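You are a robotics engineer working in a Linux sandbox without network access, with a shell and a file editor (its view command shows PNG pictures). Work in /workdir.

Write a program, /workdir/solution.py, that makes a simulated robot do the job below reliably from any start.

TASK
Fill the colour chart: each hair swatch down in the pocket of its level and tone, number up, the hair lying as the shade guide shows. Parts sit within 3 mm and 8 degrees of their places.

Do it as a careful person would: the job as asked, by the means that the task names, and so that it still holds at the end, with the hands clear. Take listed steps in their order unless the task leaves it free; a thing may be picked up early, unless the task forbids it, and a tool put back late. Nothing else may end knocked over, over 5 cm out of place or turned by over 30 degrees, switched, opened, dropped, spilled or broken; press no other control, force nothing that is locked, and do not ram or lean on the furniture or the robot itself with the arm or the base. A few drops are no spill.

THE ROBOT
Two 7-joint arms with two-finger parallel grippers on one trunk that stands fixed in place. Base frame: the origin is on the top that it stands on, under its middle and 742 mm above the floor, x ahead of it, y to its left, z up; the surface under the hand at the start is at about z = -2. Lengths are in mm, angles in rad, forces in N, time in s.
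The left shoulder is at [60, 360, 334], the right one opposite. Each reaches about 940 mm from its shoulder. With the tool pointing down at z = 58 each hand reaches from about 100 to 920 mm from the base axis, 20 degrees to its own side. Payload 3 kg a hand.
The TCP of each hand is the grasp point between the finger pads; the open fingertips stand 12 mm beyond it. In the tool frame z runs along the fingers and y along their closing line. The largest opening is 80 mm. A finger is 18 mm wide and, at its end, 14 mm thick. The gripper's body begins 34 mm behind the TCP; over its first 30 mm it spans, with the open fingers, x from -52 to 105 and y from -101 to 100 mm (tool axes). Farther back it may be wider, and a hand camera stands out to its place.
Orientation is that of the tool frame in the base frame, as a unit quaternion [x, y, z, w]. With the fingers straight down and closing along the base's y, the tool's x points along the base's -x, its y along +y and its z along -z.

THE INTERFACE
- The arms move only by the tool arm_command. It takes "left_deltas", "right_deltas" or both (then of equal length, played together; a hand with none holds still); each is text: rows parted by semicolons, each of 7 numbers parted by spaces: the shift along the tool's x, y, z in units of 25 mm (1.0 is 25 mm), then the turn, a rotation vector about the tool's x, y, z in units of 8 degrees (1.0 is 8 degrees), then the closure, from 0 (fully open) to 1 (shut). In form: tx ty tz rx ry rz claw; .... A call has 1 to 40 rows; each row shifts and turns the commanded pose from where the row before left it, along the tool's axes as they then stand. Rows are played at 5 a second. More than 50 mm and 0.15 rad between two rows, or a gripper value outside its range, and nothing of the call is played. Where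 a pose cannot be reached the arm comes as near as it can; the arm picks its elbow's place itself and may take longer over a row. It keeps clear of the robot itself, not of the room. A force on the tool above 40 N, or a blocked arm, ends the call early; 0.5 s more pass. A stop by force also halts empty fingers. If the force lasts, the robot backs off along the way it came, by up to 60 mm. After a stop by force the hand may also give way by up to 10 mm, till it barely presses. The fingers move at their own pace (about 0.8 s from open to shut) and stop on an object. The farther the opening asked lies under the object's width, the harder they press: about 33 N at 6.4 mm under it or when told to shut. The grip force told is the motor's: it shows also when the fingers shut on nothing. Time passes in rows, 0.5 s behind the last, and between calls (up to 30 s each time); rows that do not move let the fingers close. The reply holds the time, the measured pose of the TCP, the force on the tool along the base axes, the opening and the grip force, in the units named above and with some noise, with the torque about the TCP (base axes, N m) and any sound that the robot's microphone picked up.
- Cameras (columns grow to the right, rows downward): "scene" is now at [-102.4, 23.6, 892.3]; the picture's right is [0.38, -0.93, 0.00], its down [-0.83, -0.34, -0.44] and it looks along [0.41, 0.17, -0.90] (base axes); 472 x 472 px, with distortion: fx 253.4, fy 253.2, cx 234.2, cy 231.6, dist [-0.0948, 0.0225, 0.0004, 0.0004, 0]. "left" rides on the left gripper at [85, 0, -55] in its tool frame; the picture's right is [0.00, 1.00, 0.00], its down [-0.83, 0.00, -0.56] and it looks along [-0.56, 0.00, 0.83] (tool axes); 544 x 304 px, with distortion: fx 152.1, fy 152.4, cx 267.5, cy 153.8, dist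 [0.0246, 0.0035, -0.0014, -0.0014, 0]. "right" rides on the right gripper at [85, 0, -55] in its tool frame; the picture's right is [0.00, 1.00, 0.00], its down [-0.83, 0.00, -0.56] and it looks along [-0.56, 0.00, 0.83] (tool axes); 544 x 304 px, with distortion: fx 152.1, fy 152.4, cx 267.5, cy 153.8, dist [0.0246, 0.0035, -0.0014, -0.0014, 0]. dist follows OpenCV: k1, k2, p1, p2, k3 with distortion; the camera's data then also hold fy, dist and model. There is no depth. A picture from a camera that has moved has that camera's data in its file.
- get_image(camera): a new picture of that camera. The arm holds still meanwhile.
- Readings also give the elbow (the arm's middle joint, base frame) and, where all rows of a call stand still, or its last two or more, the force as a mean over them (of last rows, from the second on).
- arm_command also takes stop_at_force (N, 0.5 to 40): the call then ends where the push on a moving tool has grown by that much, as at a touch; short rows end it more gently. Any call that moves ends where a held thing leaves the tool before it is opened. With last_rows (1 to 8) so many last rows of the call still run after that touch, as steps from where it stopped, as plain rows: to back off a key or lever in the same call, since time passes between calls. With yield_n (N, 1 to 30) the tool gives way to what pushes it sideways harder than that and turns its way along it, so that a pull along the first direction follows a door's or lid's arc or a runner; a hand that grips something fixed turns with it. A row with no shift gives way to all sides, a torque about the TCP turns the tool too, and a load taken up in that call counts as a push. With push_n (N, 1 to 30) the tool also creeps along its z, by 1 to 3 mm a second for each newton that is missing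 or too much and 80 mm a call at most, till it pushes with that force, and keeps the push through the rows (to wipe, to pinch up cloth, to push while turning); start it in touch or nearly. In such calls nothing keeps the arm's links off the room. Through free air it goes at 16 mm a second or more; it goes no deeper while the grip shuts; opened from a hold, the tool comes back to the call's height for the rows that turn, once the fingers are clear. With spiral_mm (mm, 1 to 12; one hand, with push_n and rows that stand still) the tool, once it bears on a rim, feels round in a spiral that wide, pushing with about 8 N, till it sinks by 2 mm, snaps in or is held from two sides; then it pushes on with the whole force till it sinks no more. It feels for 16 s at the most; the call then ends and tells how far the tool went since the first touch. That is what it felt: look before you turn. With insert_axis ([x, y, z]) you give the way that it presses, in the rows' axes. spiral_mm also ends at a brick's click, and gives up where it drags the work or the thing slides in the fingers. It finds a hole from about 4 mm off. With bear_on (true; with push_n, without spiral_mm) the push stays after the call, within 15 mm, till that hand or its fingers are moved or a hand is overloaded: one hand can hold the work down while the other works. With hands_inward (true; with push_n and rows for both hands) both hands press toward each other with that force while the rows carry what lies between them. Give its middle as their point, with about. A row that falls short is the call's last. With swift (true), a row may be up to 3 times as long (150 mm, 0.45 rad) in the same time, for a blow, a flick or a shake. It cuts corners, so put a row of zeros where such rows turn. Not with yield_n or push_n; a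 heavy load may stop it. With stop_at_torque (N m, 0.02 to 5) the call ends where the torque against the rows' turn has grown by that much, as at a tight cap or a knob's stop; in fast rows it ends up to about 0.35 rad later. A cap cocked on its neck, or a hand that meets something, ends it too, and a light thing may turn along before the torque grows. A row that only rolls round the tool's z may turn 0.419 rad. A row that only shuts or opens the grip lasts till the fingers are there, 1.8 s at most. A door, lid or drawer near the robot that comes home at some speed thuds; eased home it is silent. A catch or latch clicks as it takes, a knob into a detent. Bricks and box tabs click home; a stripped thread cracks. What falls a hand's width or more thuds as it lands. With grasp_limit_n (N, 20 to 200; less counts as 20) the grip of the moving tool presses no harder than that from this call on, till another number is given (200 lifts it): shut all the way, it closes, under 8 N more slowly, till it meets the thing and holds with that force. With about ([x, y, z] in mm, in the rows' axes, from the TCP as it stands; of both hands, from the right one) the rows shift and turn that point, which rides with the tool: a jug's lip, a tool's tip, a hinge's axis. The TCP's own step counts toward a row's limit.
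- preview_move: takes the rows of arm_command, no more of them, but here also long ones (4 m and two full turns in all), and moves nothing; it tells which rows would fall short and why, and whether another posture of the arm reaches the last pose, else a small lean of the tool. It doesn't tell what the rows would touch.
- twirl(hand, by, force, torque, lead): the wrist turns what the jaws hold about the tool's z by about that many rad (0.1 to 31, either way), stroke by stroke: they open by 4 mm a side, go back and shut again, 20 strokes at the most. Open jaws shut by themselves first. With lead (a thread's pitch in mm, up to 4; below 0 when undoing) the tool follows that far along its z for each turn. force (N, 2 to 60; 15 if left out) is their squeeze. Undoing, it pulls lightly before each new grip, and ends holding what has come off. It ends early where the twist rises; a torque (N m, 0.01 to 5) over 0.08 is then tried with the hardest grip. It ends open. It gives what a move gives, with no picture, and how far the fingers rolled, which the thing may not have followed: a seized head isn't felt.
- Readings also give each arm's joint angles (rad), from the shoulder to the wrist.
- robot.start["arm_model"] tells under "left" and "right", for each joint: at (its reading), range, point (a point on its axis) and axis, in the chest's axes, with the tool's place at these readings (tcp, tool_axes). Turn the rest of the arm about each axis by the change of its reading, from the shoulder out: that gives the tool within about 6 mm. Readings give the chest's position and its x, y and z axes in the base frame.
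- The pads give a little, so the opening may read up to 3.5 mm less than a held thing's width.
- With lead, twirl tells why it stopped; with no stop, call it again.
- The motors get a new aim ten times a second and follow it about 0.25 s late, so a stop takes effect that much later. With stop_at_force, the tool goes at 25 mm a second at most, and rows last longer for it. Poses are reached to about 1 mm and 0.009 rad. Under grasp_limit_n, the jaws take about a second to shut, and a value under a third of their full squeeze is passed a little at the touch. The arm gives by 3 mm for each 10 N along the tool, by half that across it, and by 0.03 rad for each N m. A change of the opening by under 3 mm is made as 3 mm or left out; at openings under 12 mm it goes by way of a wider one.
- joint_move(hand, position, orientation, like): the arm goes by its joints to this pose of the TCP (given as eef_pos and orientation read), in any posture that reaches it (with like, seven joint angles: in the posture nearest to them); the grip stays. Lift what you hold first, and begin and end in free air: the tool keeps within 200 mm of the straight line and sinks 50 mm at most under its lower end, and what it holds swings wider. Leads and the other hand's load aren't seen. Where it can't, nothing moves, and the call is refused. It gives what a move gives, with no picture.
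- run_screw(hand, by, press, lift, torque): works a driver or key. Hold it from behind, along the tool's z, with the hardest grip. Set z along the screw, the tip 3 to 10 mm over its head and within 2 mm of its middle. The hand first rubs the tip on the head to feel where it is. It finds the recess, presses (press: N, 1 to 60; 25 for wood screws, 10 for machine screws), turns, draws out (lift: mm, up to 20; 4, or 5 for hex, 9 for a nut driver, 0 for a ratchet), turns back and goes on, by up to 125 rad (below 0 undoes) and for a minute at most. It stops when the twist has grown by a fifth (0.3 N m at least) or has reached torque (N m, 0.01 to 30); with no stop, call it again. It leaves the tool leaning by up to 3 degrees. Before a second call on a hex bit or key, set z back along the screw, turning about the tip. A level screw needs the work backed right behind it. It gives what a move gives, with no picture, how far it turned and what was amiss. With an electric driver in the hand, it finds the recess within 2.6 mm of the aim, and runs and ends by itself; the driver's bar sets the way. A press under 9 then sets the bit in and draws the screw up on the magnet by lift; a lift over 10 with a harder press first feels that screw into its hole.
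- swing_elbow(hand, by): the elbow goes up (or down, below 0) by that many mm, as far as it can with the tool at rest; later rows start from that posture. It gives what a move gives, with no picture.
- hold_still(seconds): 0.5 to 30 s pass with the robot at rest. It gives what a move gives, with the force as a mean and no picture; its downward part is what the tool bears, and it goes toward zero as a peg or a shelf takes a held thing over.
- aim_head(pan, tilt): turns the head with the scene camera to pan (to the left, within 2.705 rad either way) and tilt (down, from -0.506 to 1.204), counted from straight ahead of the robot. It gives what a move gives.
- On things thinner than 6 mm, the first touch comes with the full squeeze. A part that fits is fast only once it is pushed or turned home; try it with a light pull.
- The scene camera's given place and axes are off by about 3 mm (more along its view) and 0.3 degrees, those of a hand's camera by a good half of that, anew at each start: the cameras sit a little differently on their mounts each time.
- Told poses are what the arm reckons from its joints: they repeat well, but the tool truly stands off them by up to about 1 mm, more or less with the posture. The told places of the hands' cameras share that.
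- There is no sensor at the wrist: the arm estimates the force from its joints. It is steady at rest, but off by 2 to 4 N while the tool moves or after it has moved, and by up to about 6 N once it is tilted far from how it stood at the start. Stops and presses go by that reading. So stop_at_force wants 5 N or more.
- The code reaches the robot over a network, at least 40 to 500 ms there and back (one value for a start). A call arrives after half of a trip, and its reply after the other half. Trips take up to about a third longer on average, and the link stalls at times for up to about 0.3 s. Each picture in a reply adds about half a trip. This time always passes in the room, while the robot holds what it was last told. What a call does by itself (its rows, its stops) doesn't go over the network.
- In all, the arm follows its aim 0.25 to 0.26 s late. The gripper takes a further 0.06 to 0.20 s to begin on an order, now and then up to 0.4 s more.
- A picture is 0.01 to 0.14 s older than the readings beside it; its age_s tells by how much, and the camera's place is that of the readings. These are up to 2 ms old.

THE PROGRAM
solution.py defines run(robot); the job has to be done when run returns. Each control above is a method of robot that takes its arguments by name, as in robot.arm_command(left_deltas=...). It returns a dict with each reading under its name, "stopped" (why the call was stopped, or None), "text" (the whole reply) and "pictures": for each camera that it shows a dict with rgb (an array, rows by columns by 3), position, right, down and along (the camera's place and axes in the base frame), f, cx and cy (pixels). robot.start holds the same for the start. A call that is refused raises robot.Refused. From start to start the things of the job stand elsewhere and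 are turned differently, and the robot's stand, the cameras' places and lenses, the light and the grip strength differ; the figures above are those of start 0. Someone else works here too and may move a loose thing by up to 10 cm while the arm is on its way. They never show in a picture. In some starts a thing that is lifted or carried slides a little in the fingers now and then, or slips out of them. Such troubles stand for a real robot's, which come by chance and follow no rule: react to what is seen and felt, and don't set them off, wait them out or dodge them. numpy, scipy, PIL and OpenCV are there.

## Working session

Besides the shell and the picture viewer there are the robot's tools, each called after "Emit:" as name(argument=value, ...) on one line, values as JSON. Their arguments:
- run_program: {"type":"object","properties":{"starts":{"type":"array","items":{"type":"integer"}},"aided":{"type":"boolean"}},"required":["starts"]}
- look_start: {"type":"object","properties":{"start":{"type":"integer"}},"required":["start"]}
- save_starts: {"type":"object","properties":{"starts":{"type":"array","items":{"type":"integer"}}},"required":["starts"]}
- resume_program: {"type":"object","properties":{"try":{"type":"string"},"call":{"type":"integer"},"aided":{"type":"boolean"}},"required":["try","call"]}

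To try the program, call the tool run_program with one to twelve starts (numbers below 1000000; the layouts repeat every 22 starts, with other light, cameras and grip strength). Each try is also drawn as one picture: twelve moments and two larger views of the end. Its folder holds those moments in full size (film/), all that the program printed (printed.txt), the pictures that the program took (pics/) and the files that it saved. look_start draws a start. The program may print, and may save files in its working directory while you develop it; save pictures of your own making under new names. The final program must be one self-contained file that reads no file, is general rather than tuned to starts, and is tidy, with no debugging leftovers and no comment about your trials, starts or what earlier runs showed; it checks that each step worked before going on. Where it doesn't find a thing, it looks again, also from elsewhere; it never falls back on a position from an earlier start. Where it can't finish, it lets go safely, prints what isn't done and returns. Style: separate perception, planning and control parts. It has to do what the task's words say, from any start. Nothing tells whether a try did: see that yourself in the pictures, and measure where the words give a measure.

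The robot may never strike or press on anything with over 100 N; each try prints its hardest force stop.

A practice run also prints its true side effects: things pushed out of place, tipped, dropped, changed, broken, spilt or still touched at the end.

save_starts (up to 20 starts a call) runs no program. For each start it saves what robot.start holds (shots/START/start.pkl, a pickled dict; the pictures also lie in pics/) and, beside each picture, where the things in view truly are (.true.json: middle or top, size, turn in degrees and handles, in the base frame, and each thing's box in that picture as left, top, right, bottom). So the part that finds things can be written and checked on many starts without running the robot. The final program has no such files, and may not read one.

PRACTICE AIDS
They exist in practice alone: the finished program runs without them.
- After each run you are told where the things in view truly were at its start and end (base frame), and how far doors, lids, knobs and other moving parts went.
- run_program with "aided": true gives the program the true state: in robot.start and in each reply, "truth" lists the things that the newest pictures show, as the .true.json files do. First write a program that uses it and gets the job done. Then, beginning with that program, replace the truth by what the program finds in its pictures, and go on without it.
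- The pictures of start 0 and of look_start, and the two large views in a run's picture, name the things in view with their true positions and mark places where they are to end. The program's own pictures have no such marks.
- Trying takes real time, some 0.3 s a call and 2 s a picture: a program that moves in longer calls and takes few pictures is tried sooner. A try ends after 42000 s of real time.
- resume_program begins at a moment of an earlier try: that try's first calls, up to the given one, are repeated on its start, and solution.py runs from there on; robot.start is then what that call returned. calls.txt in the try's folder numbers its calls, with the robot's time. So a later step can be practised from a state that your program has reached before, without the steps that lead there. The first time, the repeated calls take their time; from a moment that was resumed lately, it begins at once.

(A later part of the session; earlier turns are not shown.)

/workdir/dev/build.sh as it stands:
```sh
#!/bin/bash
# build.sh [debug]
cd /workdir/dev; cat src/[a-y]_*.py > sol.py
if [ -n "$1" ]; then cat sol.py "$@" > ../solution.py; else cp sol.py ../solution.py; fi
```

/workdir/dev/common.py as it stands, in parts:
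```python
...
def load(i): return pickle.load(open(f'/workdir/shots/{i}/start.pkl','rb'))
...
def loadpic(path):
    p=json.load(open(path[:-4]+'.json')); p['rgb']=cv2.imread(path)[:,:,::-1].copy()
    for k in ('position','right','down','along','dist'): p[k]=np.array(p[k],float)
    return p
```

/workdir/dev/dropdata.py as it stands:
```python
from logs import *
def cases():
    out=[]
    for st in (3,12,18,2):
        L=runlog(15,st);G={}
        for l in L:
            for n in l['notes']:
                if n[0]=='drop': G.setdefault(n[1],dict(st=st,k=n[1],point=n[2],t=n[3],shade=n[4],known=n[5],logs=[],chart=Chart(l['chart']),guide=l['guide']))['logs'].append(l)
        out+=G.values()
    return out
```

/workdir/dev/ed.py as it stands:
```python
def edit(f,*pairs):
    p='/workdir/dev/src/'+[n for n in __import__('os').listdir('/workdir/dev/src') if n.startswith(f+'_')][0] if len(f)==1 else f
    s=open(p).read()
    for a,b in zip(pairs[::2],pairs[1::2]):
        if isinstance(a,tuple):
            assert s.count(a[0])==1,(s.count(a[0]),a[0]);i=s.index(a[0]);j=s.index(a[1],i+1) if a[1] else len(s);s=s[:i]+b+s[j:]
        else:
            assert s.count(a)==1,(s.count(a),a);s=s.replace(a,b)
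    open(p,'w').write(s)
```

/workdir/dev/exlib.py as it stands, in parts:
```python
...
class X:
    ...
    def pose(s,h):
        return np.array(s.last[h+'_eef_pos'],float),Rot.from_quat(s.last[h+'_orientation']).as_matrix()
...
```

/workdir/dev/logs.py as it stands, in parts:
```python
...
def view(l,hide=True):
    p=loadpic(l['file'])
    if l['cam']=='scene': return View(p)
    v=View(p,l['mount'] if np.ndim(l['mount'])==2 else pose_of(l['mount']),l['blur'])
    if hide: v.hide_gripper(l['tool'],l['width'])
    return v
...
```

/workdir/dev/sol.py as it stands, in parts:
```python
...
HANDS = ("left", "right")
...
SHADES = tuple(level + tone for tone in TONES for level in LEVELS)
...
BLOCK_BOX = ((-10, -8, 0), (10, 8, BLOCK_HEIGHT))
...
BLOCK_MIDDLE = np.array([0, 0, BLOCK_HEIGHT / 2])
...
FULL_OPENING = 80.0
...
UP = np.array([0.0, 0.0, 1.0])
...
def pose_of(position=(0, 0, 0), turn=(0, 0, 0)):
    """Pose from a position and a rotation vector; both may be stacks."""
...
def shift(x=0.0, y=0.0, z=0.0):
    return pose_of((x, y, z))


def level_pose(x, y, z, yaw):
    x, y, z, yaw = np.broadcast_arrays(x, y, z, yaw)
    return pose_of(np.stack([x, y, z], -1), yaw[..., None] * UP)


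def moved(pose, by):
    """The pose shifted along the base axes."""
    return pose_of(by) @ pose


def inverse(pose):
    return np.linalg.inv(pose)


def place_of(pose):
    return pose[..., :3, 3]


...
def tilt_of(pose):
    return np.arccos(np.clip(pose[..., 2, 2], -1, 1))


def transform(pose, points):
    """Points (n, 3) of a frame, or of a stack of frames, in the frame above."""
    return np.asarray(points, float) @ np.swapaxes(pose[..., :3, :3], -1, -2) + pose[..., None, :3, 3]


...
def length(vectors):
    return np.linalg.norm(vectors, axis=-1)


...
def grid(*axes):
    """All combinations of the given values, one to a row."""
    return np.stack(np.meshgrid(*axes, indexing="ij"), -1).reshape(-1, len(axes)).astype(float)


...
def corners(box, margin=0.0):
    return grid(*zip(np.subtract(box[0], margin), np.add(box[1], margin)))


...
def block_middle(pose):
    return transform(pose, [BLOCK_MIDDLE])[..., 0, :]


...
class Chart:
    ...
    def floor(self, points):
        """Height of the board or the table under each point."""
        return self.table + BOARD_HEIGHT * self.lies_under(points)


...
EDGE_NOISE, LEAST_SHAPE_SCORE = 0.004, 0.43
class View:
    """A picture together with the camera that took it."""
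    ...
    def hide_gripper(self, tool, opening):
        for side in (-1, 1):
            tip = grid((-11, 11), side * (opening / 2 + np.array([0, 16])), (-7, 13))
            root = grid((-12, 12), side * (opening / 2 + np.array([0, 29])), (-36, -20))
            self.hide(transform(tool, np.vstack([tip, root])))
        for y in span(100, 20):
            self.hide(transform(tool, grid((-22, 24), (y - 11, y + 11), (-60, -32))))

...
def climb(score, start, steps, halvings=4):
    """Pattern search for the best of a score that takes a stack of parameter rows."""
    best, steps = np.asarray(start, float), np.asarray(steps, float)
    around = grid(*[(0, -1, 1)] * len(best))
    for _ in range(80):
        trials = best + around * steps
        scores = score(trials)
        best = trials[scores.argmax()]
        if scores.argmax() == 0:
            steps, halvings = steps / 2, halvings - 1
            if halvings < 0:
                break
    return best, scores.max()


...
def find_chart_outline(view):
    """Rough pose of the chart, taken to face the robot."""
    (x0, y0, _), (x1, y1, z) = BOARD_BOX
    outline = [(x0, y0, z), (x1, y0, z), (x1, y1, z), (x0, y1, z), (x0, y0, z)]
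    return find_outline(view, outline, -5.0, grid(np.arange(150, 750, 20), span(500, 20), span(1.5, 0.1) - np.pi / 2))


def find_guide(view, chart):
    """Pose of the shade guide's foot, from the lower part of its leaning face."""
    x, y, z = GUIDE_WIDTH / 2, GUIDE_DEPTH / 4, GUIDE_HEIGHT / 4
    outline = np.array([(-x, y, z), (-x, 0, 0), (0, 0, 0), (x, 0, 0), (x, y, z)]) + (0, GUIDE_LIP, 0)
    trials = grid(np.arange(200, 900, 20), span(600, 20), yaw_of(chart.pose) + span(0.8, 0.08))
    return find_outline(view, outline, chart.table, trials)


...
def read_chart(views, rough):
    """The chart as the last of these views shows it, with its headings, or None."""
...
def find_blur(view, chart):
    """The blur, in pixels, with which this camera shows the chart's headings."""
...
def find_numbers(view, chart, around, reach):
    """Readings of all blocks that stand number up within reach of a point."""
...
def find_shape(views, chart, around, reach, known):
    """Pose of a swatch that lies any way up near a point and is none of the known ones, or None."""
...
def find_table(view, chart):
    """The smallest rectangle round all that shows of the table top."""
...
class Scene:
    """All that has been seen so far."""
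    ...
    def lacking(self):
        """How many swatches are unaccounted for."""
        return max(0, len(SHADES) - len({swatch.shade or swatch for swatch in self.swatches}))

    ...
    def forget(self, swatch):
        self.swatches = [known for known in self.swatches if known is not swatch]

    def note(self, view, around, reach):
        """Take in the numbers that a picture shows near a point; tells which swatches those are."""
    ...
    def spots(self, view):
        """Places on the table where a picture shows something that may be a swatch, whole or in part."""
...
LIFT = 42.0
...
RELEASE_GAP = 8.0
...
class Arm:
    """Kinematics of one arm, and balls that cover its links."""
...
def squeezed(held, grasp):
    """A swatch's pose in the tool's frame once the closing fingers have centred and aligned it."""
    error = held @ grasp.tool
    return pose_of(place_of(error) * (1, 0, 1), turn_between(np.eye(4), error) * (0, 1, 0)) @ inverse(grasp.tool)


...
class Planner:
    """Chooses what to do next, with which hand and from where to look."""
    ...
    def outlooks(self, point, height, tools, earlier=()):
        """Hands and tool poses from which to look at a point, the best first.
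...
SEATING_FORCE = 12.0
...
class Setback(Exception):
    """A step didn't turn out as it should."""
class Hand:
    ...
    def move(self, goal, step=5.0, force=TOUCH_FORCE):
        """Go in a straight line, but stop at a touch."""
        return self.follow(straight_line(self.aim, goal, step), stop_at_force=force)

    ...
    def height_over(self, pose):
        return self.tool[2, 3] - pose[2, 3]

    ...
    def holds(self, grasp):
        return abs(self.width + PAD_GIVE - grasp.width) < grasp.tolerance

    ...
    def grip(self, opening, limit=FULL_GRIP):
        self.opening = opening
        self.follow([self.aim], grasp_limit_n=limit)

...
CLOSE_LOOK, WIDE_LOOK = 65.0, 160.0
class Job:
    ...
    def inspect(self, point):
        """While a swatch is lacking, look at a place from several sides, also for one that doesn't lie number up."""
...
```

View /workdir/tmp/x.png

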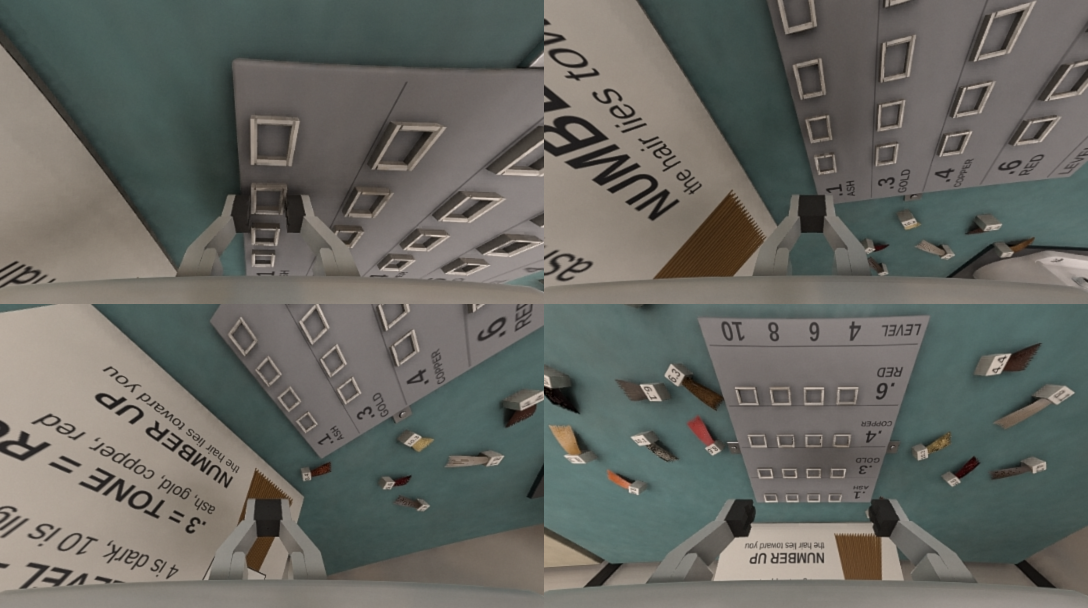

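```bash
cd /workdir/dev; n=$(grep -n '^class Swatch' src/b_*.py | cut -d: -f1); sed -n "$((n-1)),\$p" src/b_*.py
```

```text
@dataclass(eq=False)
class Swatch:
    """What is known about one swatch. It has no shade until its number has been read."""

    pose: np.ndarray
    evidence: np.ndarray = 0.0
    sharpness: float = 0.0

    @property
    def shade(self):
        return SHADES[self.evidence.argmax()] if np.any(self.evidence) else None

    @property
    def level(self):
        return self.shade is not None and tilt_of(self.pose) < TILTED

    def __str__(self):
        return f"swatch {self.shade}" if self.shade else "an overturned swatch"

    def take_in(self, view, reading):
        """Add a reading; a fainter one than before changes the pose only where it clearly disagrees with it."""
        known, seen = (place_of(pose @ NUMBER_PLACE) for pose in (self.pose, reading.pose))
        aside = length(np.cross(seen - known, unit(place_of(view.pose) - known)))
        if reading.sharpness > 0.85 * self.sharpness or aside > 2.5 or not self.lies_at(reading.pose, 8, 0.15):
            self.pose, self.sharpness = reading.pose, reading.sharpness
        self.evidence = self.evidence + reading.evidence

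    def lies_at(self, pose, distance, angle):
        apart = length(block_middle(self.pose) - block_middle(pose))
        return apart < distance and length(turn_between(self.pose, pose)) < angle

    def distance(self, point):
        """How far a point is from the swatch's middle line, seen from above."""
        return length(transform(self.pose, grid([0], range(-40, 1, 5), [8]))[:, :2] - point[:2]).min()


class Scene:
    """All that has been seen so far."""

    def __init__(self, table, chart, guide):
        self.table, self.chart, self.guide = table, chart, guide
        self.swatches = []

    def seated(self, swatch):
        if not swatch.level:
            return False
        error = inverse(self.chart.pocket(swatch.shade)) @ swatch.pose
        return length(place_of(error) * (1, 1, 0.7)) < 2.8 and abs(yaw_of(error)) < 0.12

    def filled(self):
        return {swatch.shade for swatch in self.swatches if self.seated(swatch)}

    def loose(self):
        return [swatch for swatch in self.swatches if not self.seated(swatch)]

    def astray(self):
        """The loose swatches that lie on the chart, wholly or in part."""
        chart = self.chart
        return [swatch for swatch in self.loose()
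                if (not swatch.level or swatch.pose[2, 3] > chart.table + BOARD_HEIGHT / 2)
                and chart.lies_under(transform(swatch.pose, corners(SWATCH_BOX))).any()]

    def near(self, point, distance):
        swatches = [swatch for swatch in self.swatches if swatch.distance(point) < distance]
        return sorted(swatches, key=lambda swatch: swatch.distance(point))

    def lacking(self):
        """How many swatches are unaccounted for."""
        return max(0, len(SHADES) - len({swatch.shade or swatch for swatch in self.swatches}))

    def doubles(self):
        counts = collections.Counter(swatch.shade for swatch in self.swatches)
        return [swatch for swatch in self.swatches if swatch.shade and counts[swatch.shade] > 1]

    def forget(self, swatch):
        self.swatches = [known for known in self.swatches if known is not swatch]

    def note(self, view, around, reach):
        """Take in the numbers that a picture shows near a point; tells which swatches those are."""
        seen = []
        for reading in find_numbers(view, self.chart, around, reach):
            swatch = next((known for known in self.swatches if known.lies_at(reading.pose, 10, 0.5)), None)
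            if swatch is None:
                swatch = Swatch(reading.pose)
                self.swatches = [known for known in self.swatches if not known.lies_at(reading.pose, 14, 4)] + [swatch]
            swatch.take_in(view, reading)
            seen.append(swatch)
        return seen

    def note_shape(self, views, around):
        """Take in a swatch that these pictures show near a point, but not its number."""
        pose = find_shape(views, self.chart, around, 90, [swatch.pose for swatch in self.swatches])
        if pose is not None:
            self.swatches.append(Swatch(pose))

    def spots(self, view):
        """Places on the table where a picture shows something that may be a swatch, whole or in part."""
        view.hide(transform(self.chart.pose, corners(BOARD_BOX, 6)))
        view.hide(transform(self.chart.pose, corners(TABS_BOX, 6)))
        view.hide(guide_corners(self.guide, 8))
        view.hide(corners(POST_FOOT_BOX))
        view.hide(corners(POST_PLATE, 4))
        for plate in ARM_PLATES:
            view.hide(corners(plate, 4))
        return find_spots(view, self.table)

    def least_seen(self, views, tried):
        """The place on the table, near the chart and not yet tried, of which these pictures show least."""
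        points = transform(self.chart.pose, grid(span(660, 15), span(480, 15), [10])).reshape(len(span(660, 15)), -1, 3)
        free = (self.table.edge_distance(points) > 30) & ~self.chart.lies_under(points) & (points[..., 0] > -100)
        free &= box_distance(transform(inverse(self.guide), points), GUIDE_BOX) > 0
        for box in (POST_FOOT_BOX, *ARM_PLATES):
            free &= box_distance(points[..., :2], np.array(box)[:, :2]) > 0
        for place in tried:
            free &= length(points - place) > 90
        unseen = free * 0.1 ** np.sum([view.sees(points) for view in views], 0)
        likely = np.exp(-(length(points - place_of(self.chart.pose)) / 500) ** 4)
        chance = ndimage.gaussian_filter(unseen * likely, 3) * unseen ** 0.1
        return points[np.unravel_index(chance.argmax(), chance.shape)]
```

```bash
cd /workdir/dev; grep -n '^def \|^class ' src/b_*.py | tr '\n' ' ' | sed 's/([^)]*)//g'; echo; sed -n '/^def find_shape/,/^def [a-eg-z]/p' src/b_*.py | head -50; cat t_shape.py | head -30
```

```text
27:class View: 89:def pixel_values: 93:def texel_axes: 97:def draw_rectangle: 102:def text_advance: 106:def draw_text: 121:class Pattern: 155:def draw_swatch_top): 172:def refine: 196:def climb: 211:def find_camera_mount: 236:def table_likeness: 243:def outline_samples: 253:def find_outline: 272:def find_chart_outline: 279:def find_guide: 287:def guide_corners: 292:def chart_clues): 302:def clue_scores: 306:def locate_chart: 321:def read_headings: 332:def read_chart: 342:def find_blur: 352:def find_camera_lean: 359:def locate_pocket: 378:class Reading: 396:def number_clues: 400:def locate_number: 405:def fit_number: 413:def read_number: 429:def legible: 434:def find_numbers: 457:def find_held: 470:def edge_map: 477:def block_edges: 490:def hair_outlines: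 498:def shape_scores: 516:def find_bright_faces: 529:def likely_attitudes: 536:def find_shape: 562:def find_table: 574:def find_spots: 590:class Swatch: 625:class Scene: 
def find_shape(views, chart, around, reach, known):
    """Pose of a swatch that lies any way up near a point and is none of the known ones, or None."""
    rough, fine = ([edge_map(view, blur) for view in views] for blur in (2.2, 0.8))
    taken = np.array([*map(block_middle, known), 1000 * UP])

    def possible(places):
        return (length(places[:, None] - taken).min(1) > 12) & (places[:, 2] > chart.floor(places) + 4)

    def score(blocks, edge_maps):
        return shape_scores(views, edge_maps, blocks @ pose_of(-BLOCK_MIDDLE)) * possible(place_of(blocks))

    places = find_bright_faces(views, chart, around, reach, 30) - BLOCK_MIDDLE
    trials = [moved(likely_attitudes(), place) for place in places[possible(places)][:6]]
    if not trials:
        return None
    blocks = np.vstack([poses[np.argsort(-score(poses, rough))[:24]] for poses in trials])
    random = np.random.default_rng(0)
    for size in np.geomspace(3.5, 0.3, 24):
        nudges = size * np.vstack([np.zeros(6), random.normal(size=(30, 6))])
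        trials = blocks[:, None] @ pose_of(0.6 * nudges[:, :3], nudges[:, 3:] * (0.035, 0.07, 0.035))
        scores = score(trials.reshape(-1, 4, 4), rough if size > 1.2 else fine).reshape(len(blocks), -1)
        kept = np.argsort(-scores.max(1))[:int(0.8 * len(blocks)) + 3]
        blocks = trials[kept, scores[kept].argmax(1)]
    return blocks[0] @ pose_of(-BLOCK_MIDDLE) if scores.max() > LEAST_SHAPE_SCORE else None


def find_table(view, chart):
    """The smallest rectangle round all that shows of the table top."""
    points = grid(np.arange(-500, 1300, 10), span(1100, 10), [chart.table]).reshape(180, -1, 3)
    top = (view.sample(table_likeness(view), points) > 0.5) & view.sees(points)
    labels, _ = ndimage.label(ndimage.binary_opening(top, iterations=2))
    points = points[(np.bincount(labels.ravel())[labels] > 150) & (labels > 0)]
    angle = np.radians(cv2.minAreaRect(points[:, :2].astype(np.float32))[2])
    frame = level_pose(0, 0, chart.table, yaw_of(chart.pose) + wrapped(4 * (angle - yaw_of(chart.pose))) / 4)
    local = transform(inverse(frame), points)
    return Table(frame @ pose_of((local.max(0) + local.min(0)) / 2), np.ptp(local, axis=0)[:2] / 2)


def find_spots(view, table):
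    """Middles of the swatch-sized things on the table: those seen whole, and those partly hidden."""
    step = 3.0
    x, y = (span(half - 30, step) for half in table.half)
    points = transform(table.pose, grid(x, y, [10])).reshape(len(x), len(y), 3)
    seen = view.sees(points)
    labels, count = ndimage.label(ndimage.binary_opening(seen & (view.sample(table_likeness(view), points) < 0.6)))
    border = ~ndimage.binary_erosion(seen, iterations=2)
    whole, partial = [], []
    for blob in (labels == label for label in range(1, count + 1)):
        if 200 < blob.sum() * step ** 2 < 8000:
            (partial if border[blob].mean() > 0.2 else whole).append(points[blob].mean(0) - 10 * UP)
from dropdata import *
import sol
C=cases();sub=eval(sys.argv[1]);txt=[];neg=[]
for i,c in enumerate(C):
    V=[view(c['logs'][k]) for k in sub];t0=time.time()
    T=list({tuple(t['centre']):t for l in c['logs'][:4] for t in l['truth'] if t['name']=='hair swatch'}.values())
    known=[level_pose(*t['centre'],np.radians(t['yaw']))@shift(0,20,-9) for t in T if t['tilt']<40]
    todo=[t for t in T if t['tilt']>=40 and length((t['centre']-c['point'])[:2])<75]
    if not todo: continue
    for j in range(4):
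        P=find_shape(V,c['chart'],c['point'],90,known);s=find_shape.score
        m=transform(P,[(0,-20,9)])[0];t=min(T,key=lambda t:length(m-t['centre']));e=length(m-t['centre'])
        if e<6 and t in todo: todo.remove(t);txt.append('%.2f/%.1f/%d'%(s,e,np.degrees(tilt_of(P))-t['tilt']))
        if e>=6: neg.append(s)
        known.append(P)
        if s<.4: break
    txt+=['MISS%d'%i]*len(todo)
print(sub,*txt,np.sort(neg)[-4:],'%.0fs'%(time.time()-t0))
```

```bash
cd /workdir/dev; sed -n '/^def read_number/,/^def find_held/p;/^def shape_scores/,/^def likely_att/p' src/b_*.py; grep -n "LEAST_.* =" src/b_*.py
cat > rp.py <<'E'
from logs import *
import sol
d='/workdir/runs/030_start2331/pics/'
V=lambda n,**k:View(loadpic(d+n+'.png'),**k)
def tool_of(v):
    R=v.pose[:3,:3]@np.array([[0,1,0],[-.83,0,-.56],[-.56,0,.83]]);R=Rotation.from_matrix(R)
    return pose_of(place_of(v.pose)-R.apply((85,0,-55)),R.as_rotvec())
def H(n,blur=.8):
    v=V(n,blur=blur);v.hide_gripper(tool_of(v),80);return v
s=V('000_scene');ch=read_chart([H('020_right')],find_chart_outline(s));B={'right':find_blur(H('020_right'),ch),'left':find_blur(H('013_left'),read_chart([H('013_left')],ch.pose))}
sc=Scene(find_table(s,ch),ch,find_guide(s,ch))
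N=[f.split('/')[-1][:-4] for f in sorted(glob.glob(d+'*.png'))]
HH=lambda n:H(n,B[n[4:]])
if __name__=='__main__':
  print(place_of(ch.pose),B)
  for n in ('024_scene','025_left','026_right'): print(n,[np.array(x).reshape(-1,3)[:,:2].round().astype(int).tolist() for x in sc.spots(V(n))])
  for n in [n for n in N if 29<=int(n[:3])<=62]:
    v=HH(n);t=tool_of(v);p=transform(t,[(55,0,65)])[0];p[2]=ch.table+18
    print(n,' '.join('%s(%d,%d %.2f)'%(r.shade,*place_of(r.pose)[:2],r.scores.max()) for r in find_numbers(v,ch,p,170)));sc.note(v,p,170)
  print(sc.lacking(),set(SHADES)-{w.shade for w in sc.swatches})
E
OMP_NUM_THREADS=1 python3 rp.py | sed 's/, /,/g'
```

```text
def read_number(view, guess):
    """Read the number of a block that lies near the guess, any way round, level or tilted."""
    steps = grid(span(2, 1), span(2, 1), [0], span(0.24, 0.12))
    trials = [guess @ level_pose(0, 0, 0, quarter * np.pi / 2) @ level_pose(*steps.T) for quarter in range(4)]
    rough = np.vstack([NUMBER.match(view, poses @ NUMBER_PLACE) for poses in trials])
    if rough.max() < 0.55:
        return None
    likely = np.argsort(-rough.max(0))[:4]
    reading = fit_number(view, [(SHADES[i], np.vstack(trials)[rough[:, i].argmax()]) for i in likely], 0)
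    tilted = fit_number(view, [(reading.shade, reading.pose)], LEANING)
    if tilt_of(tilted.pose) > TILTED and 1 - tilted.scores.max() < 0.8 * (1 - reading.scores.max()):
        reading = fit_number(view, [(SHADES[i], tilted.pose) for i in np.argsort(-tilted.scores)[:4]], LEANING)
    least = 0.92 if tilt_of(reading.pose) > TILTED else 0.88
    return reading if reading.scores.max() > least and legible(view, reading.pose, -0.03) else None


def legible(view, pose, spare=0.0):
    number = pose @ NUMBER_PLACE
    return NUMBER.in_sight(view, number, 0.9 + spare) and view.sharpness(number) > LEGIBLE + spare


def find_numbers(view, chart, around, reach):
    """Readings of all blocks that stand number up within reach of a point."""
    axis = span(reach + 15, 1.0)
    points = grid(around[0] + axis, around[1] + axis, [0]).reshape(len(axis), len(axis), 3)
    points[..., 2] = chart.floor(points) + BLOCK_HEIGHT
    top_view = view.sample(view.grey, points).astype(np.float32)
    block = ndimage.gaussian_filter(NUMBER.images.mean(0), 0.9 / TEXEL)
    yaws = np.arange(0, 180, 15)
    turned = [ndimage.rotate(block, yaw, reshape=False, order=1, mode="nearest")[8:-8:4, 8:-8:4] for yaw in yaws]
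    matches = np.array([cv2.matchTemplate(top_view, image, cv2.TM_CCOEFF_NORMED) for image in turned])
    border = len(turned[0]) // 2
    points = points[border:-border, border:-border]
    best = matches.max(0) * view.sees(points)
    peaks = np.argwhere((best == ndimage.maximum_filter(best, 11)) & (best > 0.4))
    readings = []
    for i, j in sorted(peaks, key=lambda peak: -best[tuple(peak)])[:16]:
        guess = level_pose(*(points[i, j] - BLOCK_HEIGHT * UP), np.radians(yaws[matches[:, i, j].argmax()]))
        known = any(length(place_of(other.pose) - place_of(guess)) < 14 for other in readings)
        if not known and legible(view, guess):
            readings += filter(None, [read_number(view, guess)])
    return readings


def find_held(view, tool, held, shade):
def shape_scores(views, edge_maps, poses):
    """How well the pictures' edges follow the block and the hair of a swatch at each pose, 1 at best."""
    found, sought = np.zeros((2, 2, len(poses)))
    for view, edges in zip(views, edge_maps):
        towards = unit(np.einsum("ni,nij->nj", place_of(view.pose) - place_of(poses), poses[:, :3, :3]) - BLOCK_MIDDLE)
        facing = (EDGE_FACES @ towards.T).max(1).T > 0.1
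        for part, (lines, shown) in enumerate([(BLOCK_EDGES, facing[..., None]), (hair_outlines(towards), 1)]):
            pixels = view.project(transform(poses[:, None], lines))
            middles = (pixels[:, :, 1:] + pixels[:, :, :-1] + 1) / 2
            columns, rows = np.moveaxis(np.clip(middles, 0, np.array(edges.shape[::-1]) - 1).astype(int), -1, 0)
            steps = np.diff(pixels, axis=2) @ (1, 1j) + 1e-6
            weights = shown * np.minimum(abs(steps), 4) * (0.2 + 0.8 * view.open[rows, columns])
            found[part] += (weights * (edges[rows, columns] * steps.conj() / steps).real).sum((1, 2))
            sought[part] += weights.sum((1, 2))
    shares = found / (sought + 5)
    return (shares.mean(0) + shares.min(0)) / 2


def find_bright_faces(views, chart, around, reach, count):
    """Places over the table or the chart where all pictures show something as light and wide as a block."""
    axis, heights = span(reach, 2.5), chart.table + np.arange(15, 56, 2.5)
    points = grid(around[0] + axis, around[1] + axis, heights).reshape(len(axis), len(axis), -1, 3)
    light = np.zeros(points.shape[:3])
    for view in views:
        white = np.log(ndimage.grey_opening(cv2.GaussianBlur(view.rgb.min(2), (0, 0), 0.7), 5) + 10)
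        standing_out = ndimage.gaussian_filter(np.clip(white - ndimage.grey_opening(white, 41), 0, 0.3), 3.5)
        light += np.sqrt(np.where(view.sees(points), view.sample(standing_out, points), 0.05))
    peaks = light == ndimage.maximum_filter(light, 7)
    return points[peaks][np.argsort(-light[peaks])[:count]]


def likely_attitudes():
24:EDGE_NOISE, LEAST_SHAPE_SCORE = 0.004, 0.43
[405.65 -37.08  -7.15] {'right': np.float64(0.7),'left': np.float64(0.7999999999999999)}
024_scene [[[358,360],[263,277],[380,273],[218,199],[341,187],[510,164],[110,45],[320,-191],[230,-220],[390,-195],[338,-260],[432,-277],[361,-367],[528,-365],[449,-400]],[]]
025_left [[[360,353],[264,270],[379,267],[341,181],[511,158],[318,-201],[394,-198],[339,-264],[432,-285],[529,-369]],[[220,190],[466,-405],[851,-344]]]
026_right [[[371,343],[385,267],[345,179],[516,158],[322,-195],[232,-224],[393,-200],[342,-266],[437,-281],[366,-371],[531,-369],[452,-404]],[[284,262]]]
029_right 8.6(414,-182 0.98) 10.1(418,-288 0.99)
033_right 8.6(413,-182 0.98) 6.1(337,-245 0.99) 8.3(476,-401 0.97) 10.1(417,-288 0.98) 6.3(309,-209 0.99) 4.6(346,-363 0.99)
037_right 8.4(541,-346 0.98)
040_right 4.1(240,-238 0.99) 4.6(346,-364 0.99) 6.3(308,-210 0.98)
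044_right 10.6(135,28 0.98)
048_right 8.1(245,278 0.98) 4.4(227,174 0.99)
051_right 6.6(402,258 0.97) 10.3(357,165 0.99)
055_right 6.4(535,153 0.98)
058_right 6.6(402,258 0.98) 10.3(357,162 0.97) 4.3(346,368 0.99)
062_right 10.6(134,28 0.96)
1 {'10.4'}
```

```bash
cd /workdir/dev
cat > t_shape2.py <<'E'
import sol,inspect,sys
src=inspect.getsource(sol.find_shape).replace('if scores.max() > LEAST_SHAPE_SCORE else None',', scores.max()').replace('return None','return None,0')
exec(src,sol.__dict__)
if sys.argv[1]=='neg':
    from rp import *
    S=[n for n in N if 65<=int(n[:3])<=199 and abs(place_of(tool_of(V(n)))[2]-99)<5]+['196_left']
    sets=[S[i:i+4] for i in range(0,28,4)]+[['217_right','221_right','224_right','227_right'],['239_right','242_right','245_right','249_right']]
    pts=list(transform(ch.pose, grid((-105, -22, 61), (-140, -66, 8, 82), [0])))+[np.array([511,-40,0.])]
    for names,p in zip(sets,pts):
        W=[HH(n) for n in names];out=[]
        for sub in (W,W[:3],W[1:]):
            P,s=sol.find_shape(sub,ch,p,90,[level_pose(*q,ch.table,0) for q in ((227,174),(357,165),(535,153),(414,-182),(309,-209),(135,28))])
            if P is not None: out.append('%.2f(%d,%d z%.1f low%.1f t%d)'%(s,*block_middle(P)[:2],block_middle(P)[2]-ch.table-10,transform(P,corners(BLOCK_BOX))[:,2].min()-ch.table-10,np.degrees(tilt_of(P))))
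        print(*out)
else:
    from dropdata import *
    txt=[];neg=[]
    for i,c in enumerate(cases()):
        W=[view(c['logs'][k]) for k in range(4)]
        T=list({tuple(t['centre']):t for l in c['logs'][:4] for t in l['truth'] if t['name']=='hair swatch'}.values())
        known=[level_pose(*t['centre'],np.radians(t['yaw']))@shift(0,20,-9) for t in T if t['tilt']<40]
        todo=[t for t in T if t['tilt']>=40 and length((t['centre']-c['point'])[:2])<75]
        for j in range(len(todo)):
            P,s=sol.find_shape(W,c['chart'],c['point'],90,known)
            m=transform(P,[(0,-20,9)])[0];t=min(T,key=lambda t:length(m-t['centre']));e=length(m-t['centre']);k=transform(P,corners(BLOCK_BOX))
            txt.append('%.2f/e%.1f/z%.1f/low%.1f'%(s,e,block_middle(P)[2]-c['chart'].floor([block_middle(P)])[0],(k[:,2]-c['chart'].floor(k)).min()));known.append(P)
    print(*txt)
E
export OMP_NUM_THREADS=1; (python3 t_shape2.py neg & python3 t_shape2.py pos > ../tmp/pos.txt; wait); cat ../tmp/pos.txt
```

```text
0.19(287,39 z32.0 low18.3 t83) 0.23(304,-41 z29.7 low15.3 t73) 0.32(291,19 z8.5 low-3.3 t25)
0.23(345,40 z32.5 low17.4 t125) 0.26(345,46 z37.9 low23.8 t137) 0.26(276,45 z21.6 low6.5 t140)
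0.29(360,28 z4.1 low-10.5 t43) 0.30(364,24 z7.0 low-7.2 t100) 0.31(381,10 z31.1 low15.8 t114)
0.32(499,11 z13.6 low0.5 t22) 0.37(431,16 z9.3 low-2.1 t167) 0.29(491,48 z11.1 low-2.2 t30)
0.27(303,-57 z4.3 low-10.4 t46) 0.30(227,-17 z4.1 low-8.5 t161) 0.33(336,-43 z37.0 low22.6 t144)
0.36(317,-119 z5.7 low-7.4 t145) 0.34(299,-39 z14.4 low2.2 t16) 0.28(285,23 z20.5 low6.1 t148)
0.34(376,-59 z13.1 low0.9 t159) 0.39(385,-100 z12.8 low0.3 t159) 0.31(384,-99 z12.5 low-0.3 t152)
0.37(510,-35 z4.5 low-8.6 t130) 0.44(511,-38 z5.4 low-7.8 t131) 0.29(490,14 z25.9 low11.6 t122)
0.21(332,-39 z34.2 low23.6 t13) 0.27(336,-41 z32.6 low22.4 t5) 0.23(375,-57 z5.2 low-7.8 t145)
0.60/e0.4/z9.7/low-0.9 0.61/e0.9/z9.7/low-0.7 0.60/e1.1/z9.7/low-0.7 0.72/e0.7/z10.3/low-0.9 0.56/e1.0/z10.7/low-0.6 0.64/e1.3/z13.9/low-0.3 0.57/e1.6/z10.3/low-0.6 0.57/e0.7/z8.6/low-1.0 0.47/e0.5/z10.2/low-0.5 0.63/e0.5/z10.0/low-0.6 0.61/e0.8/z10.2/low-0.4 0.47/e1.8/z11.3/low0.5 0.65/e0.8/z15.9/low4.7 0.33/e23.0/z23.9/low11.9 0.58/e1.0/z15.9/low5.2 0.51/e1.1/z10.8/low0.5 0.59/e1.0/z10.0/low-0.6 0.63/e1.0/z10.1/low-1.0
```

```bash
cd /workdir/dev; python3 - <<'E'
from ed import edit
edit('b',
'''    return blocks[0] @ pose_of(-BLOCK_MIDDLE) if scores.max() > LEAST_SHAPE_SCORE else None
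''','''    pose = blocks[0] @ pose_of(-BLOCK_MIDDLE)
    core = transform(pose, corners(BLOCK_BOX, -2.5))
    above_ground = (core[:, 2] > chart.floor(core)).all()
    return pose if above_ground and scores.max() > LEAST_SHAPE_SCORE else None
''')
edit('d',
'''    def rise(self, height):
''','''    def try_lifting(self):
        """Pull lightly on what is held; tells whether it comes along."""
        return self.move(moved(self.aim, 8 * UP), 2.0, SEATING_FORCE)

    def rise(self, height):
''')
edit('e',
'''CLOSE_LOOK, WIDE_LOOK = 65.0, 160.0
''','''CLOSE_LOOK, WIDE_LOOK = 65.0, 160.0
# A swatch on a front corner of an arm's plate doesn't stand out from afar.
PLATE_CORNERS = list(grid([150], (-450, -270, 270, 450), [0]))
''',
'''((whole, self.look_at), (partial, self.look_at), (whole, self.inspect))''',
'''((whole, self.look_at), (partial + PLATE_CORNERS, self.look_at), (whole, self.inspect))''',
'''        if not hand.holds(move.grasp):
            hand.grip(max(move.grasp.opening, min(hand.width + RELEASE_GAP, FULL_OPENING)))
            raise Setback(f"the fingers missed {swatch}")
        self.held = squeezed(inverse(hand.tool) @ swatch.pose, move.grasp)
        self.scene.forget(swatch)
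        hand.rise(LIFT)
''','''        tool = hand.tool
        if not (hand.holds(move.grasp) and (swatch.level or hand.try_lifting())):
            hand.grip(max(move.grasp.opening, min(hand.width + RELEASE_GAP, FULL_OPENING)))
            raise Setback(f"the fingers missed {swatch}")
        self.held = squeezed(inverse(tool) @ swatch.pose, move.grasp)
        self.scene.forget(swatch)
        hand.rise(LIFT - hand.height_over(tool))
''',
'''                raise Setback("the arm was stopped on its way")
''','''                lost = self.held is not None and hand.width < 3
                raise Setback("the swatch has slipped out on the way" if lost else "the arm was stopped on its way")
''')
E
./build.sh; python3 lint.py
cat > t_shape3.py <<'E'
from rp import *
p=transform(ch.pose,[(-22,82,0)])[0];S=[n for n in N if 65<=int(n[:3])<=199]
print(find_shape([HH(n) for n in ['217_right','221_right','224_right']],ch,p,90,[]))
s0=pickle.load(open('/workdir/shots/21/start.pkl','rb'));pl=Planner({h:Arm(s0['arm_model'][h],pose_of(s0['chest position'])) for h in HANDS},sc)
for q in PLATE_CORNERS: print(q,[(h,place_of(t).round().tolist()) for h,t in pl.outlooks(q+(0,0,ch.table+18),65,pl.rests)[:2]])
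E
OMP_NUM_THREADS=1 python3 t_shape3.py; cat ex10.py; ./build.sh dbg.py ex10.py
```

```text
unused def run
long lines 0 of 2251
None
[ 150. -450.    0.] [('right', [209.0, -484.0, 75.0]), ('right', [184.0, -509.0, 75.0])]
[ 150. -270.    0.] [('left', [220.0, -229.0, 54.0]), ('left', [231.0, -270.0, 54.0])]
[150. 270.   0.] [('right', [220.0, 229.0, 54.0]), ('right', [231.0, 270.0, 54.0])]
[150. 450.   0.] [('left', [209.0, 484.0, 75.0]), ('right', [209.0, 416.0, 75.0])]


def true_list(job,name):
    job.picture(name);return [t for t in DBG['truth'] if t['name']=='hair swatch']
def _run(robot):
    job=Job(robot);job.find_scene();key=round(robot.start['pictures']['scene']['position'][0],1)
    rng=np.random.default_rng(int(abs(key)*10));sc,pl=job.scene,job.planner;job.survey();n=[0,0];pick=job.pick
    def bad_pick(m):
        pick(m);n[0]+=m.kind=='insert'
        if m.kind!='insert' or n[0]<4 or n[1]>=8 or rng.random()<.5: return
        n[1]+=1;hand=job.hands[m.hand];room=pl.room(m.hand)
        for _ in range(400):
            x=rng.uniform(-90,90) if n[1]%3 else rng.choice([-1,1])*rng.uniform(100,260)
            roll=rng.choice([0,.45,-.45])
            P=sc.chart.pose@level_pose(x,rng.uniform(-120,110),LIFT+12*(roll!=0),rng.normal(0,.8));T=P@inverse(job.held)@pose_of(turn=rng.normal(0,.12,3)+(roll,0,0))
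            if np.isfinite(room.judge(T[None],20)[0]): break
        job.go(m.hand,T);hand.grip(26);hand.grip(0)
        T=true_list(job,m.hand);_p('DROP',[(t['centre'],t['yaw'],t['tilt']) for t in T if t['tilt']>2])
        raise Setback('dropped on purpose')
    job.pick=bad_pick
    for _ in range(MOST_ROUNDS):
        if job.undone(): job.work_off();job.survey()
    job.park();print('Not in',job.undone())
```

Emit:
run_program(starts=[2331,3,12,2], aided=true)

```text
start 2331: the program ran to its end; ended at 735 s after 519 calls; force stops 1, the hardest at 58 N; side effects: cc swatch is still touched; picture: runs/032_start2331/film.png
truly, at the start (base frame, mm): hair swatch middle [230.0, -222.0, 3.0], turned -147.0 degrees; hair swatch middle [342.0, -266.0, 3.0], turned 12.0 degrees; hair swatch middle [264.0, 273.0, 3.0], turned 75.0 degrees; hair swatch middle [436.0, -282.0, 3.0], turned 112.0 degrees; hair swatch middle [362.0, 355.0, 3.0], turned 51.0 degrees; hair swatch middle [322.0, -195.0, 3.0], turned 142.0 degrees; hair swatch middle [457.0, -405.0, 3.0], turned -80.0 degrees; hair swatch middle [345.0, 181.0, 3.0], turned -143.0 degrees; hair swatch middle [221.0, 193.0, 3.0], turned -163.0 degrees; hair swatch middle [517.0, 159.0, 3.0], turned -107.0 degrees; hair swatch middle [534.0, -366.0, 3.0], turned -20.0 degrees; hair swatch middle [128.0, 256.0, 3.0], turned -69.0 degrees; hair swatch middle [365.0, -372.0, 3.0], turned 66.0 degrees; hair swatch middle [385.0, 267.0, 3.0], turned -119.0 degrees; hair swatch middle [398.0, -196.0, 3.0], turned -51.0 degrees; hair swatch middle [116.0, 37.0, 3.0], turned -114.0 degrees
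truly, at the end (base frame, mm): hair swatch middle [475.0, 46.0, 13.0], turned -79.0 degrees; hair swatch middle [483.0, 2.0, 13.0], turned -81.0 degrees; hair swatch middle [264.0, 273.0, 3.0], turned 75.0 degrees; hair swatch middle [501.0, -89.0, 13.0], turned -78.0 degrees; hair swatch middle [186.0, -159.0, -1.0], turned 180.0 degrees; hair swatch middle [318.0, -203.0, 6.0], turned 11.0 degrees; hair swatch middle [425.0, -58.0, 13.0], turned -78.0 degrees; hair swatch middle [433.0, -103.0, 13.0], turned -79.0 degrees; hair swatch middle [221.0, 193.0, 3.0], turned -163.0 degrees; hair swatch middle [517.0, 159.0, 3.0], turned -107.0 degrees; hair swatch middle [357.0, -71.0, 13.0], turned -79.0 degrees; hair swatch middle [128.0, 256.0, 3.0], turned -69.0 degrees; hair swatch middle [271.0, 6.0, 13.0], turned -79.0 degrees; hair swatch middle [280.0, -39.0, 13.0], turned -79.0 degrees; hair swatch middle [289.0, -83.0, 13.0], turned -82.0 degrees; hair swatch middle [344.0, 31.0, 21.0], turned -53.0 degrees
wer()
           ~~~~~~~~~~~~^^
Refused: row 1 steps farther than a row can; nothing moved

cpu 135 pics 106
                                                                                                                                                                                                                                                                                                                                                                                                                                                                                                                                                                                                                                                                                                                                                                                                                                                                                                                                                                                                                                                                                                                                                                                                                                                                                                        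                                                                                                                                                                                                                                                                                                                                                                                                                                                                                                                                                                                                                                                                                                                                                                                                                                                                                                                                                                                                                                                                                    .

start 3: the program ran to its end; ended at 1818 s after 891 calls; force stops 0; side effects: none; picture: runs/032_start3/film.png
truly, at the start (base frame, mm): hair swatch middle [249.0, -299.0, 4.0], turned -73.0 degrees; hair swatch middle [519.0, -182.0, 4.0], turned 148.0 degrees; hair swatch middle [294.0, 261.0, 4.0], turned -15.0 degrees; hair swatch middle [405.0, -241.0, 4.0], turned -160.0 degrees; hair swatch middle [164.0, 143.0, 4.0], turned -10.0 degrees; hair swatch middle [415.0, -377.0, 4.0], turned 8.0 degrees; hair swatch middle [412.0, 222.0, 4.0], turned 109.0 degrees; hair swatch middle [235.0, 166.0, 4.0], turned 177.0 degrees; hair swatch middle [386.0, 337.0, 4.0], turned -112.0 degrees; hair swatch middle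 [491.0, -298.0, 4.0], turned -70.0 degrees; hair swatch middle [116.0, 224.0, 4.0], turned -172.0 degrees; hair swatch middle [310.0, -229.0, 4.0], turned 26.0 degrees; hair swatch middle [484.0, 256.0, 4.0], turned 108.0 degrees; hair swatch middle [328.0, -423.0, 4.0], turned -29.0 degrees; hair swatch middle [258.0, 373.0, 4.0], turned -23.0 degrees; shade guide middle [670.0, 15.0, 128.0], turned -84.0 degrees
truly, at the end (base frame, mm): hair swatch middle [456.0, 46.0, 14.0], turned -83.0 degrees; hair swatch middle [461.0, -1.0, 14.0], turned -83.0 degrees; hair swatch middle [467.0, -45.0, 14.0], turned -84.0 degrees; hair swatch middle [472.0, -92.0, 14.0], turned -83.0 degrees; hair swatch middle [387.0, 39.0, 14.0], turned -86.0 degrees; hair swatch middle [392.0, -8.0, 14.0], turned -83.0 degrees; hair swatch middle [398.0, -53.0, 14.0], turned -83.0 degrees; hair swatch middle [404.0, -99.0, 14.0], turned -84.0 degrees; hair swatch middle [319.0, 30.0, 14.0], turned -83.0 degrees; hair swatch middle [325.0, -17.0, 14.0], turned -83.0 degrees; hair swatch middle [329.0, -62.0, 14.0], turned -83.0 degrees; hair swatch middle [335.0, -108.0, 14.0], turned -83.0 degrees; hair swatch middle [251.0, 22.0, 14.0], turned -83.0 degrees; hair swatch middle [256.0, -25.0, 14.0], turned -83.0 degrees; hair swatch middle [262.0, -70.0, 14.0], turned -83.0 degrees; hair swatch middle [266.0, -116.0, 14.0], turned -84.0 degrees
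3.5 344.7 442.6] -0.36 -> -0.183 -0.18 
1813.3    posture left [363.5 344.7 442.6] -0.183 -> 0.002 -0.0 
1816.2    posture left [368.4 391.6 494.2] -0.075 -> -0.007 -0.0 
Not in []
cpu 270 pics 175
                                                                                                                                                                                                                                                                                                                                                                                                                                                                                                                                                                                                                                                                                                                                                                                                                                                                                                                                                                                                                                                                                                                                                                                                                                                                                                                                                                                                                                                                                                                                                                                                                                                                                                                                                                                                                                                                                                                                                                                                                                                                                                                                                                                                                                                                                          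                                                                                                  .

start 12: the program ran to its end; ended at 1369 s after 829 calls; force stops 1, the hardest at 44 N; side effects: none; picture: runs/032_start12/film.png
truly, at the start (base frame, mm): hair swatch middle [302.0, 21.0, 8.0], turned -76.0 degrees; hair swatch middle [268.0, -58.0, 8.0], turned 21.0 degrees; hair swatch middle [263.0, -162.0, 8.0], turned 147.0 degrees; hair swatch middle [398.0, 522.0, 8.0], turned 160.0 degrees; hair swatch middle [456.0, -60.0, 8.0], turned -51.0 degrees; hair swatch middle [341.0, -204.0, 8.0], turned 8.0 degrees; hair swatch middle [559.0, 553.0, 8.0], turned 57.0 degrees; hair swatch middle [494.0, 506.0, 8.0], turned -157.0 degrees; hair swatch middle [341.0, 406.0, 8.0], turned -79.0 degrees; hair swatch middle [389.0, -30.0, 8.0], turned -166.0 degrees; hair swatch middle [507.0, -126.0, 8.0], turned 13.0 degrees; hair swatch middle [443.0, 451.0, 8.0], turned -166.0 degrees; hair swatch middle [478.0, 37.0, 8.0], turned 89.0 degrees; hair swatch middle [268.0, 456.0, 8.0], turned -176.0 degrees; shade guide middle [679.0, 239.0, 132.0], turned -84.0 degrees
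truly, at the end (base frame, mm): hair swatch middle [452.0, 271.0, 18.0], turned -84.0 degrees; hair swatch middle [456.0, 225.0, 18.0], turned -84.0 degrees; hair swatch middle [461.0, 181.0, 18.0], turned -84.0 degrees; hair swatch middle [466.0, 135.0, 18.0], turned -84.0 degrees; hair swatch middle [383.0, 265.0, 18.0], turned -84.0 degrees; hair swatch middle [388.0, 220.0, 18.0], turned -87.0 degrees; hair swatch middle [393.0, 174.0, 18.0], turned -84.0 degrees; hair swatch middle [397.0, 127.0, 18.0], turned -84.0 degrees; hair swatch middle [315.0, 257.0, 18.0], turned -84.0 degrees; hair swatch middle [319.0, 211.0, 18.0], turned -84.0 degrees; hair swatch middle [324.0, 166.0, 18.0], turned -85.0 degrees; hair swatch middle [328.0, 120.0, 18.0], turned -84.0 degrees; hair swatch middle [246.0, 251.0, 18.0], turned -85.0 degrees; hair swatch middle [251.0, 205.0, 18.0], turned -84.0 degrees; hair swatch middle [255.0, 158.0, 18.0], turned -84.0 degrees; hair swatch middle [260.0, 114.0, 18.0], turned -84.0 degrees
 410.3] -0.372 -> -0.168 -0.19 
1365.6    posture right [ 363.7 -274.   410.3] -0.168 -> 0.009 -0.0 
1368.2    posture right [ 368.8 -391.9  493.9] -0.176 -> -0.003 -0.0 
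Not in []
cpu 286 pics 168
                                                                                                                                                                                                                                                                                                                                                                                                                                                                                                                                                                                                                                                                                                                                                                                                                                                                                                                                                                                                                                                                                                                                                                                                                                                                                                                                                                                                                                                                                                                                                                                                                                                                                                                                                                                                                                                                                                                                                                                                                                                                                                                                                                                                                                                                                                                                                                                            .

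start 2: the program ran to its end; ended at 1507 s after 872 calls; force stops 0; side effects: none; picture: runs/032_start2/film.png
truly, at the start (base frame, mm): hair swatch middle [295.0, -269.0, 4.0], turned 77.0 degrees; hair swatch middle [112.0, -211.0, 4.0], turned -12.0 degrees; hair swatch middle [356.0, 333.0, 4.0], turned 78.0 degrees; hair swatch middle [430.0, -184.0, 4.0], turned -148.0 degrees; hair swatch middle [517.0, 187.0, 4.0], turned -98.0 degrees; hair swatch middle [171.0, -126.0, 4.0], turned -59.0 degrees; hair swatch middle [508.0, -171.0, 4.0], turned 114.0 degrees; hair swatch middle [218.0, 177.0, 4.0], turned -32.0 degrees; hair swatch middle [588.0, 199.0, 4.0], turned -171.0 degrees; hair swatch middle [366.0, 224.0, 4.0], turned -31.0 degrees; hair swatch middle [507.0, -280.0, 4.0], turned 145.0 degrees; hair swatch middle [503.0, 410.0, 4.0], turned -178.0 degrees; hair swatch middle [341.0, -204.0, 4.0], turned 106.0 degrees; hair swatch middle [521.0, 335.0, 4.0], turned 66.0 degrees; hair swatch middle [385.0, -355.0, 4.0], turned 138.0 degrees; hair swatch middle [346.0, 420.0, 4.0], turned 83.0 degrees
truly, at the end (base frame, mm): hair swatch middle [505.0, 53.0, 14.0], turned -100.0 degrees; hair swatch middle [498.0, 8.0, 14.0], turned -100.0 degrees; hair swatch middle [490.0, -37.0, 14.0], turned -100.0 degrees; hair swatch middle [482.0, -83.0, 14.0], turned -100.0 degrees; hair swatch middle [438.0, 66.0, 14.0], turned -102.0 degrees; hair swatch middle [430.0, 20.0, 14.0], turned -100.0 degrees; hair swatch middle [422.0, -25.0, 14.0], turned -100.0 degrees; hair swatch middle [414.0, -71.0, 14.0], turned -100.0 degrees; hair swatch middle [370.0, 77.0, 14.0], turned -100.0 degrees; hair swatch middle [362.0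, 32.0, 14.0], turned -100.0 degrees; hair swatch middle [354.0, -14.0, 14.0], turned -99.0 degrees; hair swatch middle [346.0, -59.0, 14.0], turned -100.0 degrees; hair swatch middle [301.0, 89.0, 14.0], turned -101.0 degrees; hair swatch middle [294.0, 44.0, 14.0], turned -100.0 degrees; hair swatch middle [286.0, -2.0, 14.0], turned -100.0 degrees; hair swatch middle [278.0, -47.0, 14.0], turned -100.0 degrees
9.6  -4.4  88.5] -0.237 -> 0.009 -0.0 
1503.2    posture left [368.  390.9 493.8] -0.346 -> -0.169 -0.17 
1505.3    posture left [368.  390.9 493.8] -0.169 -> -0.007 0.0 
Not in []
cpu 283 pics 176
                                                                                                                                                                                                                                                                                                                                                                                                                                                                                                                                                                                                                                                                                                                                                                                                                                                                                                                                                                                                                                                                                                                                                                                                                                                                                                                                                                                                                                                                                                                                                                                                                                                                                                                                                                                                                                                         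                                                                                                                                                                                                                                                                                                                                                                                                                                                                                                                                   .
```

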